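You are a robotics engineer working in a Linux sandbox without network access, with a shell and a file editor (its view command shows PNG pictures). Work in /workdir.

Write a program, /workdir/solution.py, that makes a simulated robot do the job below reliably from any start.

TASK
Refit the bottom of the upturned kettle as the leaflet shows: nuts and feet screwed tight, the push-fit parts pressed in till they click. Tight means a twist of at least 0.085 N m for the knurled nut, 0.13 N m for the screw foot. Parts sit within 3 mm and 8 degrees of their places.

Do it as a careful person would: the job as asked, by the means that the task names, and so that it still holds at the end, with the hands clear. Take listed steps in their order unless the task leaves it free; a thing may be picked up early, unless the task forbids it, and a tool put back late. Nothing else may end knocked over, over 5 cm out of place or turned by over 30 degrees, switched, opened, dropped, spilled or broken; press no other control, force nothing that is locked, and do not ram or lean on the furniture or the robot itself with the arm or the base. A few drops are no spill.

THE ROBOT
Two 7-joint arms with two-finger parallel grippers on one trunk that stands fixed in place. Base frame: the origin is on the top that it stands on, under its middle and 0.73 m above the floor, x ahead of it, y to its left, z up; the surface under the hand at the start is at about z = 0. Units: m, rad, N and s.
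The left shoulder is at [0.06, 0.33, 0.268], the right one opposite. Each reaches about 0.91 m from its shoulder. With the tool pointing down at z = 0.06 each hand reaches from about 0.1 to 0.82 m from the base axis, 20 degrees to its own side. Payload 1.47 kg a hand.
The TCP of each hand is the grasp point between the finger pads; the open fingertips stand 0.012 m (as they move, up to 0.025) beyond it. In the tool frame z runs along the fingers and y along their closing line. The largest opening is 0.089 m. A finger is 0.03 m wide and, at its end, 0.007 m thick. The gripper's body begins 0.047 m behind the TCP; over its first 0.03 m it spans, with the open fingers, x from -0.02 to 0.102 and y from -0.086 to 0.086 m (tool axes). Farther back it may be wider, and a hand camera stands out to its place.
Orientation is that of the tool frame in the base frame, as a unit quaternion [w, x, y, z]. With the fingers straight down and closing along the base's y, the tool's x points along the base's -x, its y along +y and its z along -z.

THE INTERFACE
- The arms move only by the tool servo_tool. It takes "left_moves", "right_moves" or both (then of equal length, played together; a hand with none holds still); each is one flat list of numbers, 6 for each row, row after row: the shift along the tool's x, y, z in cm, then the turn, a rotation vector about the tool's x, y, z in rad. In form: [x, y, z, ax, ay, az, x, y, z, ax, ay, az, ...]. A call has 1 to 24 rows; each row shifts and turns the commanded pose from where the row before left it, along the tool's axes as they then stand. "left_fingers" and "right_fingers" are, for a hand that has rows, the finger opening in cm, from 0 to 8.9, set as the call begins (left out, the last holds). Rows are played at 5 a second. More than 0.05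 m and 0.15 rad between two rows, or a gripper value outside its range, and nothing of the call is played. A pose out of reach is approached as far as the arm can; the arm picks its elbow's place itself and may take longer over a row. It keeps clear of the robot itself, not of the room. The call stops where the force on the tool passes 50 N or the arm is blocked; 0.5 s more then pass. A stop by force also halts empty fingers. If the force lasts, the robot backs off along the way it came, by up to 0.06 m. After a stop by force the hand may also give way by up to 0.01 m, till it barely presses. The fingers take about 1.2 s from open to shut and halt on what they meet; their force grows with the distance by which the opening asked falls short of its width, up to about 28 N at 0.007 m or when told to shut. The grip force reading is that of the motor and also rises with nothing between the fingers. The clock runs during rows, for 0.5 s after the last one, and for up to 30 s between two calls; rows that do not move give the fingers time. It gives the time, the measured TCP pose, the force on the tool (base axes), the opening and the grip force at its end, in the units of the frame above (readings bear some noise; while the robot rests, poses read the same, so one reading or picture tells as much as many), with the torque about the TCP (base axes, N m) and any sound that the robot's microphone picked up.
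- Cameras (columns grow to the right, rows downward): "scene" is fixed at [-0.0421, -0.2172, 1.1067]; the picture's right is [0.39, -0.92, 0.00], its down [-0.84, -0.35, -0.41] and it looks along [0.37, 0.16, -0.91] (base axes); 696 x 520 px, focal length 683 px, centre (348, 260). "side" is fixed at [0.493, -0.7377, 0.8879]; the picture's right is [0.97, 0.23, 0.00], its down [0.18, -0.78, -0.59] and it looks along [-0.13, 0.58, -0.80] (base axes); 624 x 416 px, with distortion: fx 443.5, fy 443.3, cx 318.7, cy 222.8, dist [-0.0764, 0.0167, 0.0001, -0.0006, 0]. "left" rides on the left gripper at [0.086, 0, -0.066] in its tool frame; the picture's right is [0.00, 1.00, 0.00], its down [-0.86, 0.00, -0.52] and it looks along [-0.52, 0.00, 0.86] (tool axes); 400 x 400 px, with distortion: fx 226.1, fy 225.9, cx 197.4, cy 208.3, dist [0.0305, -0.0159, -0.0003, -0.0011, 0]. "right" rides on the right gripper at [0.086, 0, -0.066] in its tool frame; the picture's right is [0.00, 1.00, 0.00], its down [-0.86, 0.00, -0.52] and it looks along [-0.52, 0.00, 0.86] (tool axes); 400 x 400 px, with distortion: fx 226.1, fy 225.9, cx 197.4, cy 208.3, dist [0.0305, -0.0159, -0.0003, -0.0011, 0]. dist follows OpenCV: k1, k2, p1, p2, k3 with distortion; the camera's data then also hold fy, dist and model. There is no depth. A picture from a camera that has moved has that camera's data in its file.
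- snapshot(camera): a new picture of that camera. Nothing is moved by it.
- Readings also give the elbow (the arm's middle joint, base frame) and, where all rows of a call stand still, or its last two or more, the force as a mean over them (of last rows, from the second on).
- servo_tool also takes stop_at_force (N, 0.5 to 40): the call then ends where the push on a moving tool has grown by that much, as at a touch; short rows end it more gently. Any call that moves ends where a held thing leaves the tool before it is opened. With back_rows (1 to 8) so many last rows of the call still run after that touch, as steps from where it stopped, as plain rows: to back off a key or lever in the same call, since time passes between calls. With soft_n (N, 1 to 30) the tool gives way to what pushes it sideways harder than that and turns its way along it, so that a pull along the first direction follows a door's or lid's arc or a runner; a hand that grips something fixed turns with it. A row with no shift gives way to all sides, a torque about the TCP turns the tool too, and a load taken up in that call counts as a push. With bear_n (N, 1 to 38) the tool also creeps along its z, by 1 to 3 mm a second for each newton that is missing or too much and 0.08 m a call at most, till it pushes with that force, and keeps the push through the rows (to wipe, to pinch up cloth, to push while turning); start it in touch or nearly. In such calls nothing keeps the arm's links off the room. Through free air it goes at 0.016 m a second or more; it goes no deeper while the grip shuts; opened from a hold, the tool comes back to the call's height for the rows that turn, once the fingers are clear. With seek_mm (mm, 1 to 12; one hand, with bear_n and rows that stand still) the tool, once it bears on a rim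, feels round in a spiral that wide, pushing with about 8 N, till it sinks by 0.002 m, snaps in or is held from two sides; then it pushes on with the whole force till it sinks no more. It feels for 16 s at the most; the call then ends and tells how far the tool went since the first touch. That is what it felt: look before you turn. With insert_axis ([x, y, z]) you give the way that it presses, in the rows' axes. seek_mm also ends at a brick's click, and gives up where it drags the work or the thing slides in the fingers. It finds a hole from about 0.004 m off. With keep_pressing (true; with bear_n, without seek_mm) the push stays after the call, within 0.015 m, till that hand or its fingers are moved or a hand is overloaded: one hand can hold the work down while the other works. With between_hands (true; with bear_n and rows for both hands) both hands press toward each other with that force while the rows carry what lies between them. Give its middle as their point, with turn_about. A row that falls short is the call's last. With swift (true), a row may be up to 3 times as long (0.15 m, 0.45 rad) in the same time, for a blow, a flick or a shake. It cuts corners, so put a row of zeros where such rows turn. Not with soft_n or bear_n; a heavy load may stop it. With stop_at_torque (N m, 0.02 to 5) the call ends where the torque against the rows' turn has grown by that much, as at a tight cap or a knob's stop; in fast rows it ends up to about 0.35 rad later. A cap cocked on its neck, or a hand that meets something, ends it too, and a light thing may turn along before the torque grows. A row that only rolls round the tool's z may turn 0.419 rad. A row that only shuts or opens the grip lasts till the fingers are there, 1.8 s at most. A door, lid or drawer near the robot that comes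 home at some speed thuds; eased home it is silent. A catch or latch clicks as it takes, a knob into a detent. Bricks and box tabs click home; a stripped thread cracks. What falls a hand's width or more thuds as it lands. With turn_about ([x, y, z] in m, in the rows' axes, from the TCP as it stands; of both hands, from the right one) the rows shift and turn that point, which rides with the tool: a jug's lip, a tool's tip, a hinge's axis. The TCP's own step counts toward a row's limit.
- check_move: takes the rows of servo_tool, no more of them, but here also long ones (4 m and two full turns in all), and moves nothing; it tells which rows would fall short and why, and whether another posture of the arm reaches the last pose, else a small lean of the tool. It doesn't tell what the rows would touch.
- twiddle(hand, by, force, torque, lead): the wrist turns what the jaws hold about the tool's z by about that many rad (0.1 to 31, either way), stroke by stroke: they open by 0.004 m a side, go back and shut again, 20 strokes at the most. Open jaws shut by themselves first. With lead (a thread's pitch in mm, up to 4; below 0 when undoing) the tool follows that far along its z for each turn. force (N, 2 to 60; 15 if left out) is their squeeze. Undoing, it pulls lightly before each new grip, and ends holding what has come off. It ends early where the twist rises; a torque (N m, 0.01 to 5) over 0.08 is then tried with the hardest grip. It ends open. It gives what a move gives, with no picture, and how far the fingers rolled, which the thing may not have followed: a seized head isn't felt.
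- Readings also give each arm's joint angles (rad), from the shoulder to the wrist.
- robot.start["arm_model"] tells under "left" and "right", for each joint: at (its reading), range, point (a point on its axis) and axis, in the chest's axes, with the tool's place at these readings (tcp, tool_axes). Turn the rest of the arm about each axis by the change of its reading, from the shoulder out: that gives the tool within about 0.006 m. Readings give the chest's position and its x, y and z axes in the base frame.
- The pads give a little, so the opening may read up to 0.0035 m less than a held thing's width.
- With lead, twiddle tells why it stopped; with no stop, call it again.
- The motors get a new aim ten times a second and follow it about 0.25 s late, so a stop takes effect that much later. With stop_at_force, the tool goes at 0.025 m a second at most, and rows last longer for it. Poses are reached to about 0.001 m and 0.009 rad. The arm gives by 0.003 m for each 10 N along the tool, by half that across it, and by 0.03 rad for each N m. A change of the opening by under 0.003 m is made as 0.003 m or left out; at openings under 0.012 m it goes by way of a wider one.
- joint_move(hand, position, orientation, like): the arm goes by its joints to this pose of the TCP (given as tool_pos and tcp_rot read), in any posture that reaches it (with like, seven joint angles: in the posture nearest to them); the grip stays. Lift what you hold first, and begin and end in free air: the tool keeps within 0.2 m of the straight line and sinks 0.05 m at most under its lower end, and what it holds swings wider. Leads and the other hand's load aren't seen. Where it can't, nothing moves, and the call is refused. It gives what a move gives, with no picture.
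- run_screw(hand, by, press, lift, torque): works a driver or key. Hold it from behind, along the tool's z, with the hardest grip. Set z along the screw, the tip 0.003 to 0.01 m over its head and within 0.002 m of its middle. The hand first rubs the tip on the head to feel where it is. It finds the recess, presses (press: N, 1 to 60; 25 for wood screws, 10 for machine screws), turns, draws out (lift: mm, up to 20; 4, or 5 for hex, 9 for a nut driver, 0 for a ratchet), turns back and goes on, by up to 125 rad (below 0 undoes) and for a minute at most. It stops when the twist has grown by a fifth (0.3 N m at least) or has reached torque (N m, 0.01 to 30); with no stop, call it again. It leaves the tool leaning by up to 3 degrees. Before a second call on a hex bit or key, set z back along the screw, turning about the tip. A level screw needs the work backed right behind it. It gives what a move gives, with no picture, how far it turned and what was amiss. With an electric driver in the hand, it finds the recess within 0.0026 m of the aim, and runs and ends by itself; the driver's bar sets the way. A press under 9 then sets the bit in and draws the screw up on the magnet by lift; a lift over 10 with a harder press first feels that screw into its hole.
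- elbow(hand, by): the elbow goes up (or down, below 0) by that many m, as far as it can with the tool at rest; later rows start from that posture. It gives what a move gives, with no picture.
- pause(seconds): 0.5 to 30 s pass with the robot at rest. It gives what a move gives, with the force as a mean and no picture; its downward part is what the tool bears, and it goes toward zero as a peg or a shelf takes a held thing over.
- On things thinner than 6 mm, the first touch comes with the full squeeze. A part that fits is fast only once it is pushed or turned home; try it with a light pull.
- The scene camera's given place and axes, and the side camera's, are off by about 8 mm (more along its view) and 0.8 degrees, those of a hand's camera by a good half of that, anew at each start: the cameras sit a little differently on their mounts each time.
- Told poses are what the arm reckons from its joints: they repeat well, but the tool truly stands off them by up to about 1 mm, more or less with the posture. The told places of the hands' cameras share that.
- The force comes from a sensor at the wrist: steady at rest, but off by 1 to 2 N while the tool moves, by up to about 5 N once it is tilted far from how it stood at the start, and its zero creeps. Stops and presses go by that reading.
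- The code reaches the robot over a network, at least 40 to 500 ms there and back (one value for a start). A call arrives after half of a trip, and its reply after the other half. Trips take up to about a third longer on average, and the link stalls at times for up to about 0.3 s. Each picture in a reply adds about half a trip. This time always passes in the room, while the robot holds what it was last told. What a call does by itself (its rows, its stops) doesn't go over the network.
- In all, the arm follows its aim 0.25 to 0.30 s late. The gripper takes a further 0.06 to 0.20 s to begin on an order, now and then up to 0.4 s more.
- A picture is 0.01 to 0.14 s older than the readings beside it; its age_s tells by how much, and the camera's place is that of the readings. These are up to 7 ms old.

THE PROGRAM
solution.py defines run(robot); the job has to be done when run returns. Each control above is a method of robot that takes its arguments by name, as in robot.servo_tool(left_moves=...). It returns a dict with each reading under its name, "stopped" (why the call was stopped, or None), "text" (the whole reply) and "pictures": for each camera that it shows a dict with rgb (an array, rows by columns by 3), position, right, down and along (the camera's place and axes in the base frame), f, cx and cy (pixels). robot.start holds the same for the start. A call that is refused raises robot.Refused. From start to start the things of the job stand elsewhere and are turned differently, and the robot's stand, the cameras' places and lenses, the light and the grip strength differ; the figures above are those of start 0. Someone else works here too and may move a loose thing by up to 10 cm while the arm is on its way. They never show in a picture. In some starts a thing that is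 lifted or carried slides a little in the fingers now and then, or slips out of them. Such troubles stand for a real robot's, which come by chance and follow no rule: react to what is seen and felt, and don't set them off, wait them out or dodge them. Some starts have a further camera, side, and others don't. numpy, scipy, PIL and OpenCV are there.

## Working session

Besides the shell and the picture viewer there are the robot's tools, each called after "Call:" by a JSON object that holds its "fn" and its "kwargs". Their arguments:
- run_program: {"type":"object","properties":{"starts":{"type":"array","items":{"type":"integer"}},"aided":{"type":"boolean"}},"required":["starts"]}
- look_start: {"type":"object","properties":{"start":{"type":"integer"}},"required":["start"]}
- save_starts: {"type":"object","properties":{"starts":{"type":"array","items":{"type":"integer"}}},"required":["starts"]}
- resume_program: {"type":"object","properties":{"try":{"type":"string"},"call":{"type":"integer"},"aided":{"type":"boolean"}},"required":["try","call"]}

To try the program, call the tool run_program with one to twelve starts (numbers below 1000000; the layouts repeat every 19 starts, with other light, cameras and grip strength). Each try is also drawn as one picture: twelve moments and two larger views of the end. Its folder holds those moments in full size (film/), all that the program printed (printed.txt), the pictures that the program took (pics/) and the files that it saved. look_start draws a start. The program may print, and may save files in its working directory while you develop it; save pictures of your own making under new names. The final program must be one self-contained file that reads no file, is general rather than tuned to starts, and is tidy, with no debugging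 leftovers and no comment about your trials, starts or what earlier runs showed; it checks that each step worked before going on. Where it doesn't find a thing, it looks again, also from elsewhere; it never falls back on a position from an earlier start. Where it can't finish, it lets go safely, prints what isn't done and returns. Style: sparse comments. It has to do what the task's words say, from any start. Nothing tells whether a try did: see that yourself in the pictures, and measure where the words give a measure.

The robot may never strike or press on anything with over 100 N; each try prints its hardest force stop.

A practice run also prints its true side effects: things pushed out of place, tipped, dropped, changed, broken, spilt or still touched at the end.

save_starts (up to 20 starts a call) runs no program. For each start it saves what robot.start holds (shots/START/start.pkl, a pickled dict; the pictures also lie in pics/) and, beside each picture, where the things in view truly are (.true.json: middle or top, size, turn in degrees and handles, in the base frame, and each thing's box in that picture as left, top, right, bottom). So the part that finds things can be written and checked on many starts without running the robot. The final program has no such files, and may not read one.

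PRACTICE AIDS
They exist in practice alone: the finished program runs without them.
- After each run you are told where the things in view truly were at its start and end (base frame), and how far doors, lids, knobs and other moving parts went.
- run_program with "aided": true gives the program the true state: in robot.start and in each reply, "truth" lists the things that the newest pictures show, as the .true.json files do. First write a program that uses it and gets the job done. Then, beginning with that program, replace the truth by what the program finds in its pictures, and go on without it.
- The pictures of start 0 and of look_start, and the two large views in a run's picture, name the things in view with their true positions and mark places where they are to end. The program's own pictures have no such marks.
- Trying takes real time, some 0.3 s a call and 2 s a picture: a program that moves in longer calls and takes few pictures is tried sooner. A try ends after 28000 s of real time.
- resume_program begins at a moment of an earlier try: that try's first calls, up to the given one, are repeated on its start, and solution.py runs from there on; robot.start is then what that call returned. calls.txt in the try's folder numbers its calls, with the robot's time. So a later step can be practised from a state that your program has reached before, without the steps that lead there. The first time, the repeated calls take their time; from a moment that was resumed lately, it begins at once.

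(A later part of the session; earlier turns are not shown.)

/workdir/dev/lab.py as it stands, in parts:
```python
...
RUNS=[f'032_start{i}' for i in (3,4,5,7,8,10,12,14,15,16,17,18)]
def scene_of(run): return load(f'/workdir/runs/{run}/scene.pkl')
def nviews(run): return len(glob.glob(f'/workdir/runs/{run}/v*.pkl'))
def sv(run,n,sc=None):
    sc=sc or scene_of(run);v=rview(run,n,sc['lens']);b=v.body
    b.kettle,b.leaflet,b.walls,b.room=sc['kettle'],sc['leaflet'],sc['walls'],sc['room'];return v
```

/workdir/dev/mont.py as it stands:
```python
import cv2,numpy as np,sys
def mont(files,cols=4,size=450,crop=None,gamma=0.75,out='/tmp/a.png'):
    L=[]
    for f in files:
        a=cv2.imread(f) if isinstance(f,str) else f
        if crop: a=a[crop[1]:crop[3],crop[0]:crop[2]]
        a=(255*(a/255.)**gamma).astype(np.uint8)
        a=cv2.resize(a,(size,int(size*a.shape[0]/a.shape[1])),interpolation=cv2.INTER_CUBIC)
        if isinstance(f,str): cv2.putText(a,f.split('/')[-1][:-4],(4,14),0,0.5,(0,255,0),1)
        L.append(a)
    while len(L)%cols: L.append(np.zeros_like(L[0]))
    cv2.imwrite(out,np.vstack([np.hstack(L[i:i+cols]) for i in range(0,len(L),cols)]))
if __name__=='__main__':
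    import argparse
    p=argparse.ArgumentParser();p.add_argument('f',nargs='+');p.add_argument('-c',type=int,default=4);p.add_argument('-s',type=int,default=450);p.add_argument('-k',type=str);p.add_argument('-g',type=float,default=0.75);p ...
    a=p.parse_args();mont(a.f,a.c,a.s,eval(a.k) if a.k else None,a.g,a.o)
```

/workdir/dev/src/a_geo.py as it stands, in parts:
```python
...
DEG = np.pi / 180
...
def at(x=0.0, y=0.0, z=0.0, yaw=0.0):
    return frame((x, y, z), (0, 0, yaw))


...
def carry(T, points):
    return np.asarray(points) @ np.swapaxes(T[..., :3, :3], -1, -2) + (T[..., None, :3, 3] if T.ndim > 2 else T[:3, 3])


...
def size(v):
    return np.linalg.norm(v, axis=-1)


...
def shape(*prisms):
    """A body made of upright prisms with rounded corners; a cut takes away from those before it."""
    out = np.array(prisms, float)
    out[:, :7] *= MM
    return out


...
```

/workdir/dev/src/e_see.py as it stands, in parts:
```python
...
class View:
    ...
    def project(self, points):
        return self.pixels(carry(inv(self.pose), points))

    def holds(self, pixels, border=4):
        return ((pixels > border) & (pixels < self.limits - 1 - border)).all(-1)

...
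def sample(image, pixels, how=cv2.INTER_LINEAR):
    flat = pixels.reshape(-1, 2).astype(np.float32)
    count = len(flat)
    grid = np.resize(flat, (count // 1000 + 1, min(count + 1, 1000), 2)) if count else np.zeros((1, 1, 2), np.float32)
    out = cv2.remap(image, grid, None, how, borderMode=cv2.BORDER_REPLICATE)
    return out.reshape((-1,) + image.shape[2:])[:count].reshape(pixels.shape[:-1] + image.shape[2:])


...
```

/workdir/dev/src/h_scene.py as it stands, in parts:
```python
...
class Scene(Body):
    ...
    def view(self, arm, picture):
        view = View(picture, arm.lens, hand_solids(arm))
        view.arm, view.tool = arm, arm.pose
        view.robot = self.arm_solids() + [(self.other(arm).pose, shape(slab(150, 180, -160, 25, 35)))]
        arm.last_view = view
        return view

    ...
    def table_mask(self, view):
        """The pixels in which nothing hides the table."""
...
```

View /tmp/a.png

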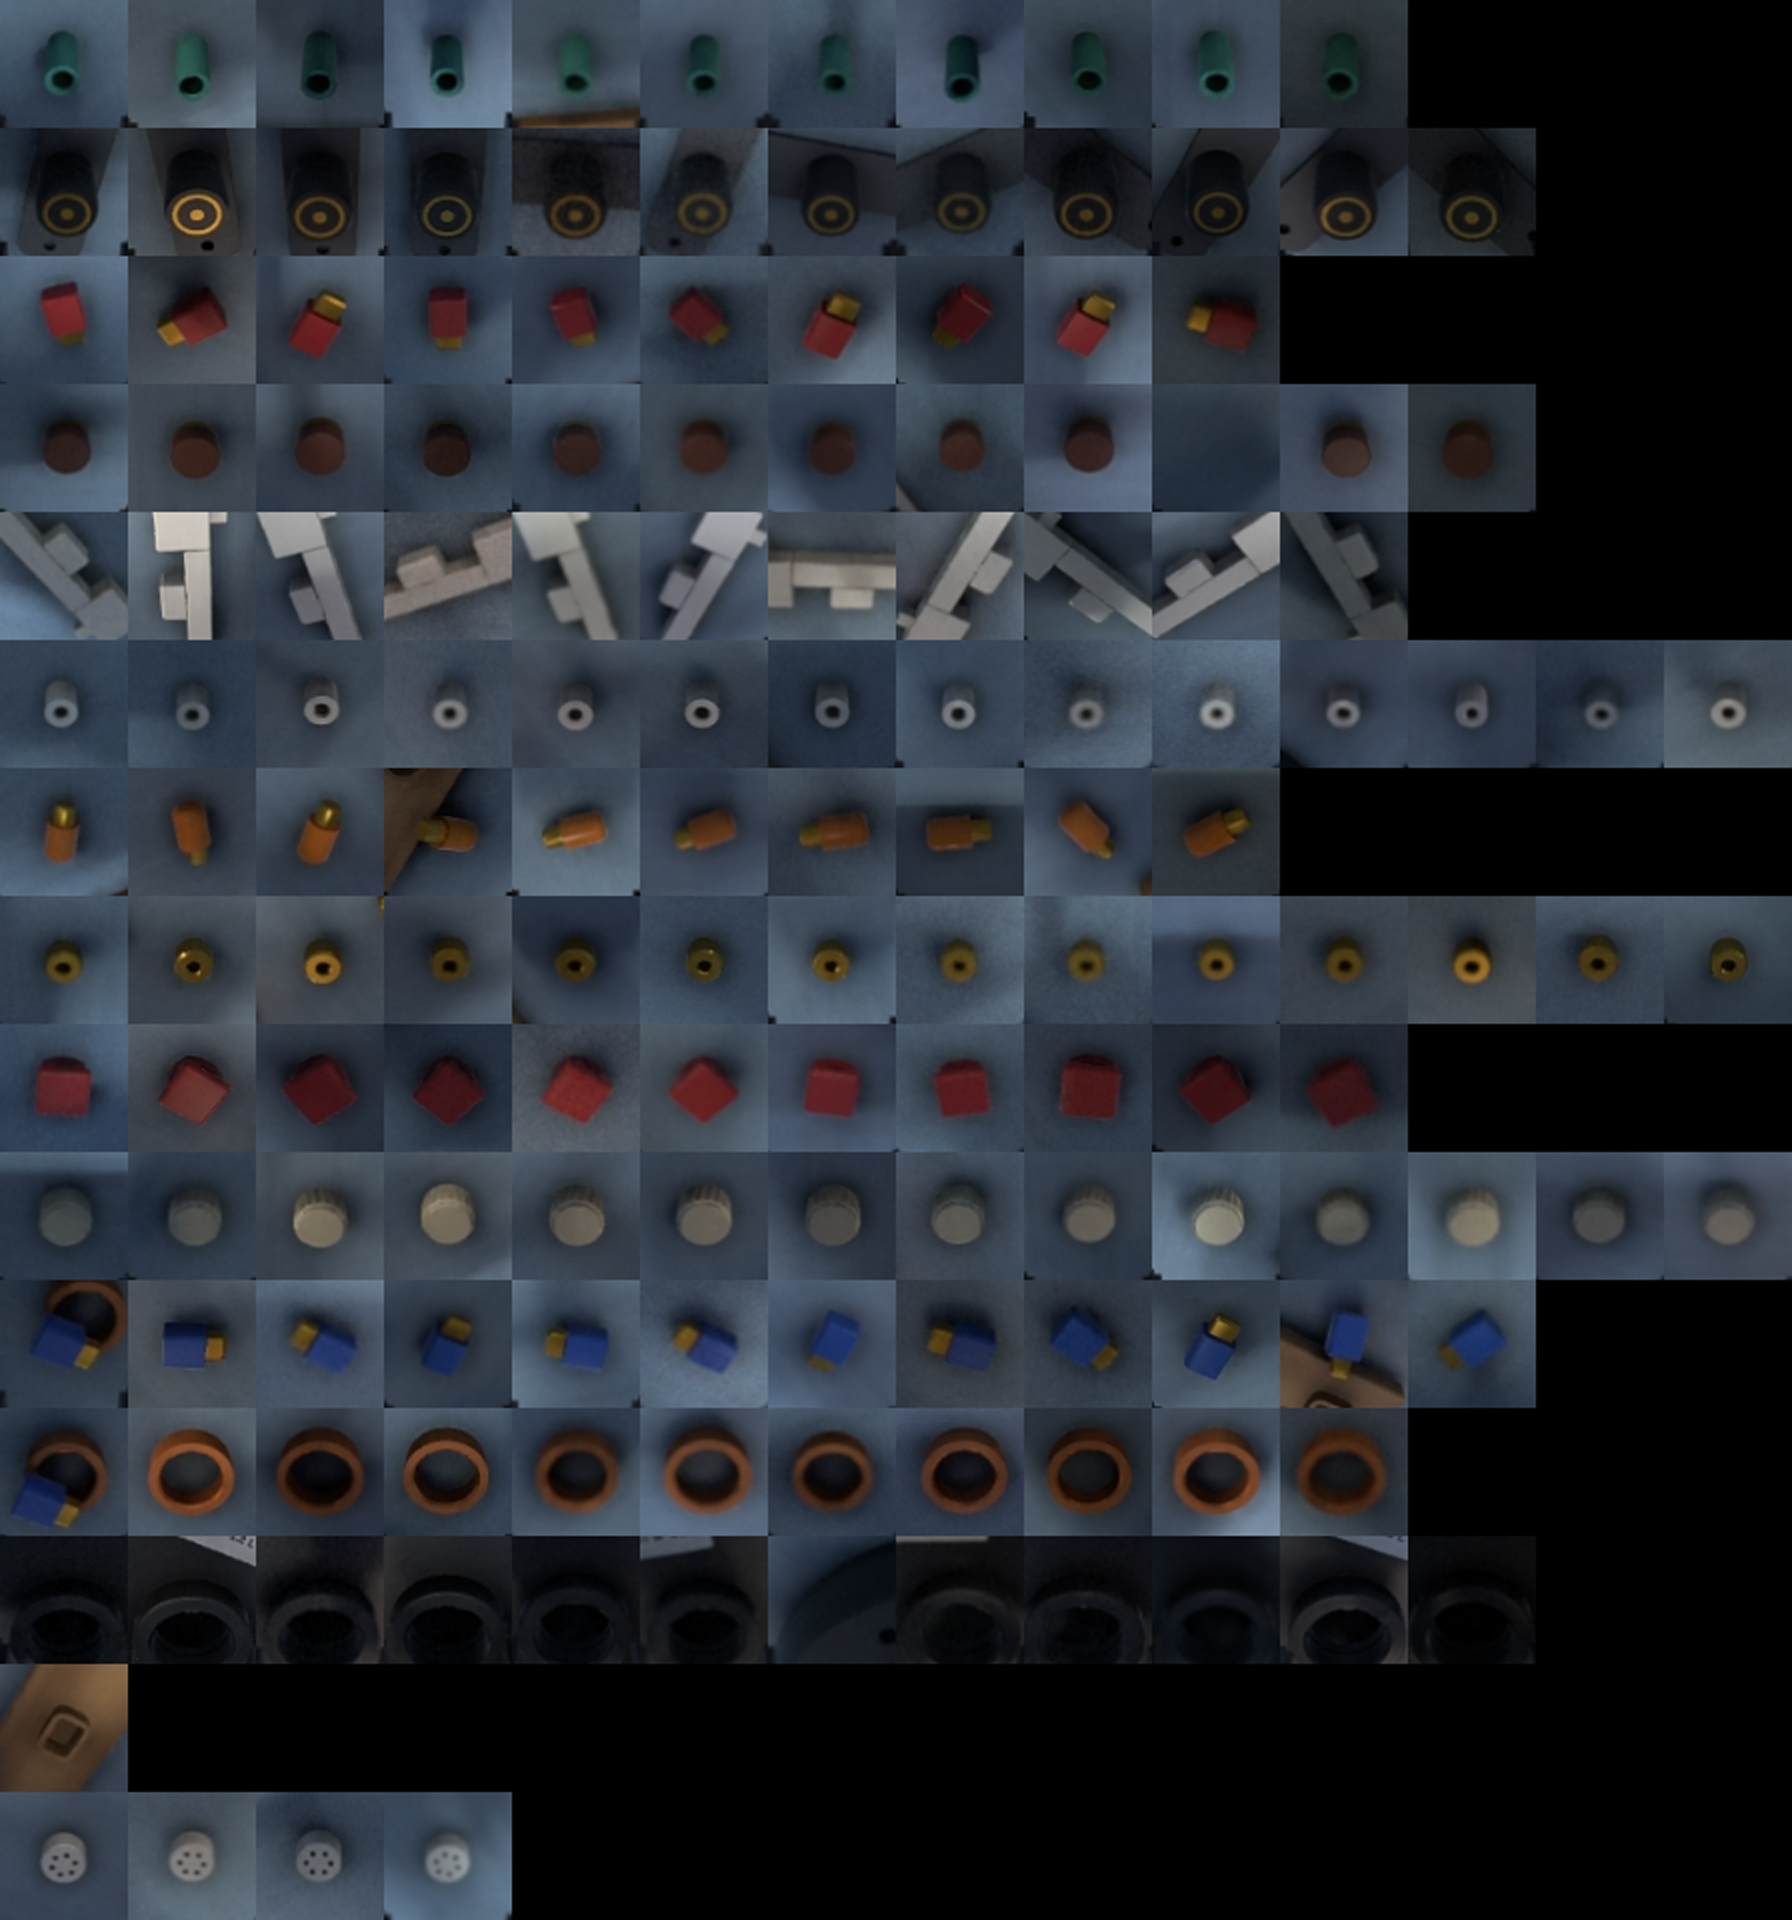

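```bash
cd /workdir/dev; cat > /tmp/c2.py <<'E'
import sys;sys.path.insert(0,'/workdir/dev')
from lab import *
import matplotlib;matplotlib.use('Agg');import matplotlib.pyplot as plt
E
python3 /tmp/c2.py; cat > /tmp/c2.py <<'E'
import sys;sys.path.insert(0,'/workdir/dev')
from lab import *
MIX=np.float32([[1,0,1/3],[-1,1,1/3],[0,-1,1/3]])
def tints(view,clear):
    f=np.log(cv2.GaussianBlur(view.rgb,(0,0),.8)+8)@MIX
    small,plain=f[::4,::4],clear[::4,::4]
    base=np.median(small[plain],0)
    good=plain&(size((small-base)[...,:2])<.13)
    for sigma,tol in (6,.07),(3,.05),(2.5,0):
        w=np.float32(good)[...,None]*np.ones(3,np.float32)
        back=(cv2.GaussianBlur(small*w,(0,0),sigma)+.02*cv2.GaussianBlur(small*w,(0,0),10)+1e-4*base)/(cv2.GaussianBlur(w,(0,0),sigma)+.02*cv2.GaussianBlur(w,(0,0),10)+1e-4)
        good=plain&(size((small-back)*(1,1,.25))<tol)
    return f-cv2.resize(np.float32(back),f.shape[1::-1]),base
if __name__=='__main__':
  S={};ims=[]
  for run in RUNS:
    sc=scene_of(run)
    for n in range(11,nviews(run)+1):
        v=sv(run,n,sc);clear=v.body.table_mask(v);f,base=tints(v,clear)
        for t in v.truth:
            c=np.array(t['centre']);top=np.r_[c[:2],t['foot_top_z'][1]]
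            if t['name'] in('coupler seal',): top=top+(.0135,0,0)
            if t['name'] in('steam pipe','ceramic spacer','knurled nut'): top=top+(.0044,0,0)
            if t['name'] in('bottom cover',): top=top+(.06,0,-.01)
            if t['name'] in('kettle control',): top=np.r_[carry(at(*c[:2],0,t['yaw']*DEG),(0,.027,.004))]
            u=v.project(top)
            if v.holds(u,8) and sample(np.float32(clear),u[None])[0]>.9: S.setdefault(t['name'],[]).append(sample(f,u[None])[0])
        S.setdefault('base',[]).append(base)
        S.setdefault('table',[]).extend(f[clear][::997])
        if run in RUNS[:6] and n in(12,25): ims+= [np.uint8(v.rgb[:,:,::-1]),np.uint8(np.clip(128+f*(500,500,200),0,255)*clear[...,None])[:,:,::-1]]
  for k,L in S.items():
    L=np.array(L);ang=np.degrees(np.arctan2(L[:,1],L[:,0]));mag=size(L[:,:2])
    p=lambda a:np.percentile(a,[3,25,50,75,97]).round(2)
    print(f'{k:16s}{len(L):4d} ang',p(ang).round(),'mag',p(mag),'l',p(L[:,2]))
  mont(ims,6,320,gamma=1)
E
python3 /tmp/c2.py
```

```text
thermal cut-out   69 ang [24. 26. 27. 28. 30.] mag [0.39 0.5  0.59 0.63 0.67] l [-0.67 -0.53 -0.47 -0.4  -0.22]
kettle control    65 ang [-31.  16.  23.  29.  51.] mag [0.01 0.11 0.12 0.13 0.32] l [-0.64 -0.46 -0.4  -0.31 -0.01]
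ceramic spacer    92 ang [40. 43. 44. 45. 48.] mag [0.14 0.18 0.19 0.21 0.24] l [0.21 0.32 0.38 0.44 0.57]
steam pipe        53 ang [149. 152. 155. 158. 163.] mag [0.27 0.37 0.42 0.47 0.56] l [-1.18 -0.61 -0.43 -0.25 -0.07]
knurled nut      108 ang [60. 66. 68. 70. 74.] mag [0.4  0.79 0.91 1.02 1.14] l [-0.65 -0.35 -0.25 -0.03  0.37]
red link          53 ang [ 4.  6.  7.  9. 15.] mag [0.62 0.96 1.08 1.14 1.24] l [-0.44 -0.38 -0.33 -0.25 -0.03]
base             311 ang [-152. -141. -139. -136. -127.] mag [0.13 0.18 0.21 0.24 0.28] l [4.32 4.59 4.68 4.76 4.88]
table           32100 ang [-169.  -84.   13.   80.  169.] mag [0.   0.   0.01 0.01 0.35] l [-0.58 -0.02 -0.    0.01  0.05]
bottom cover      35 ang [-88.   5.  29.  41.  77.] mag [0.01 0.03 0.09 0.14 0.19] l [-0.86 -0.59 -0.44 -0.21  0.03]
pilot light       55 ang [38. 50. 53. 56. 60.] mag [0.48 0.95 1.05 1.22 1.36] l [-0.31 -0.21 -0.15 -0.09  0.15]
switch arm        64 ang [36. 42. 43. 44. 48.] mag [0.14 0.17 0.19 0.2  0.22] l [0.19 0.46 0.49 0.53 0.64]
coupler seal      56 ang [36. 39. 41. 43. 45.] mag [0.6  0.69 0.75 0.82 0.96] l [-0.68 -0.28 -0.2  -0.14  0.02]
blue link         69 ang [-125. -120. -114. -106.   49.] mag [0.29 0.43 0.5  0.56 0.63] l [-0.43 -0.3  -0.24 -0.16 -0.02]
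screw foot       148 ang [50. 52. 53. 54. 56.] mag [0.26 0.28 0.3  0.31 0.33] l [0.15 0.27 0.31 0.34 0.41]
switch paddle     65 ang [ 3.  6.  7.  9. 13.] mag [0.64 0.92 1.1  1.19 1.25] l [-0.45 -0.42 -0.36 -0.21  0.07]
vent cap          11 ang [38. 42. 44. 44. 45.] mag [0.17 0.18 0.19 0.2  0.21] l [0.28 0.38 0.44 0.45 0.48]Traceback (most recent call last):
  File "/tmp/c2.py", line 3, in <module>
    import matplotlib;matplotlib.use('Agg');import matplotlib.pyplot as plt
    ^^^^^^^^^^^^^^^^^
ModuleNotFoundError: No module named 'matplotlib'
```

View /tmp/a.png

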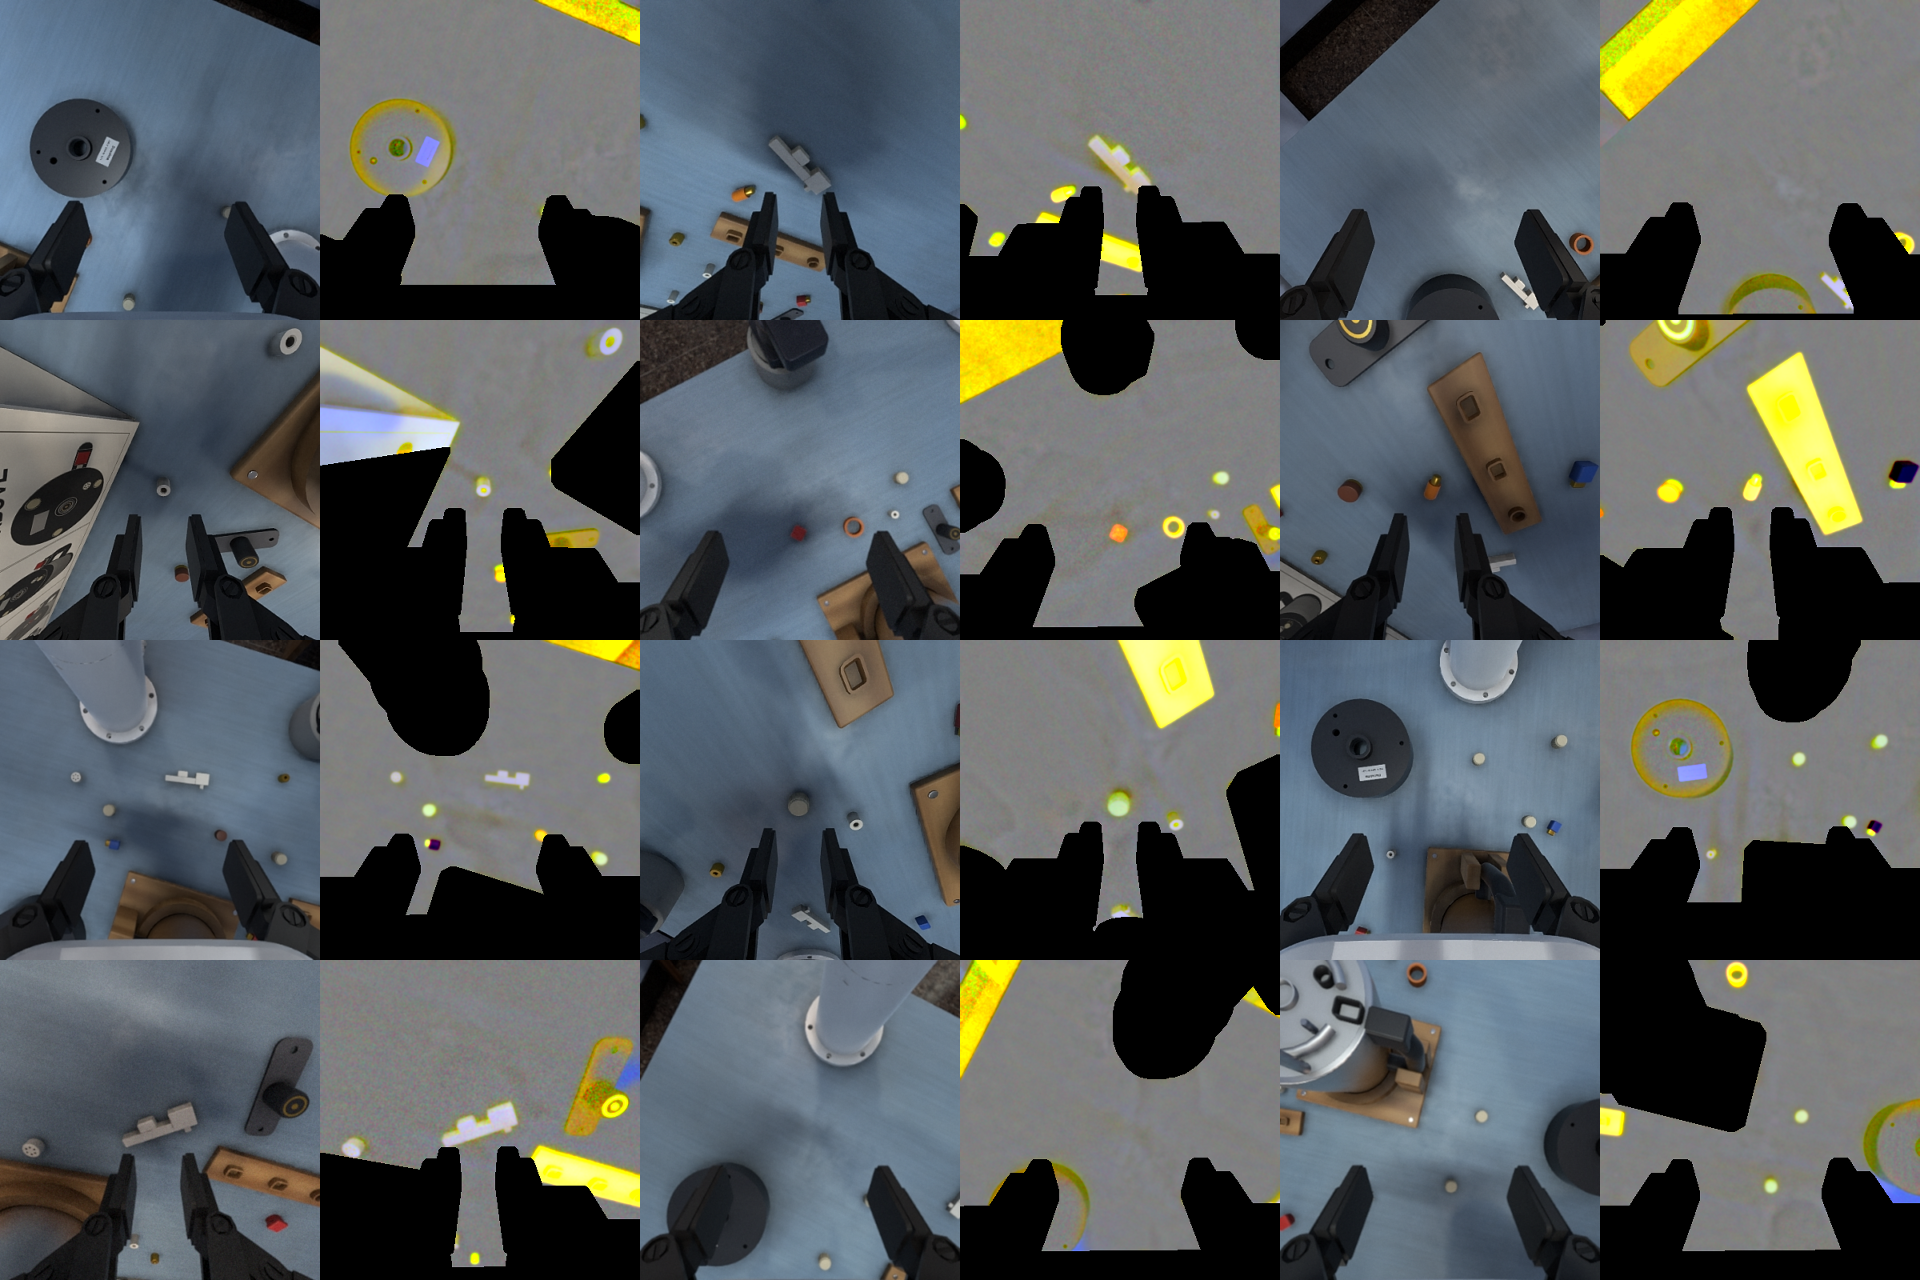

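```bash
cd /workdir/dev; cat > /tmp/c3.py <<'E'
import sys;sys.path.insert(0,'/workdir/dev')
from lab import *
MIX=np.float32([[1,0,1/12],[-1,1,1/12],[0,-1,1/12]])
def tints(view,clear):
    logs = np.log(cv2.GaussianBlur(view.rgb, (0, 0), 0.8) + 8) @ MIX
    small, open_ = cv2.resize(logs,None,fx=.25,fy=.25,interpolation=cv2.INTER_AREA), clear[2::4, 2::4]
    usual = np.median(small[open_], 0)
    plain = open_ & (size((small - usual)[..., :2]) < 0.15)
    nearest = ndimage.distance_transform_edt(~plain, return_distances=False, return_indices=True)
    table = cv2.medianBlur(np.uint8(np.clip((small[tuple(nearest)] - usual) * 300 + 128, 0, 255)), 29) / 300 + usual - 128/300
    for _ in range(2):
        w = np.float32(open_ & (size(small - table) < 0.05))[..., None] * np.ones(3)
        table = (cv2.GaussianBlur(small * w, (0, 0), 3) + 0.03 * table) / (cv2.GaussianBlur(w, (0, 0), 3) + 0.03)
    return logs - cv2.resize(np.float32(table), logs.shape[1::-1])
ims=[]
for run in RUNS:
    sc=scene_of(run)
    for n,t in sc['close']:
      if t['name']=='kettle control':
        v=sv(run,n,sc);clear=v.body.table_mask(v);t0=time.time();f=tints(v,clear);print(time.time()-t0)
        ims+= [np.uint8(v.rgb[:,:,::-1]),np.uint8(np.clip(128+f*(500,500,800),0,255)*clear[...,None])[:,:,::-1]]
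mont(ims,6,320,gamma=1)
E
python3 /tmp/c3.py | tail -1
```

```text
0.006785154342651367
```

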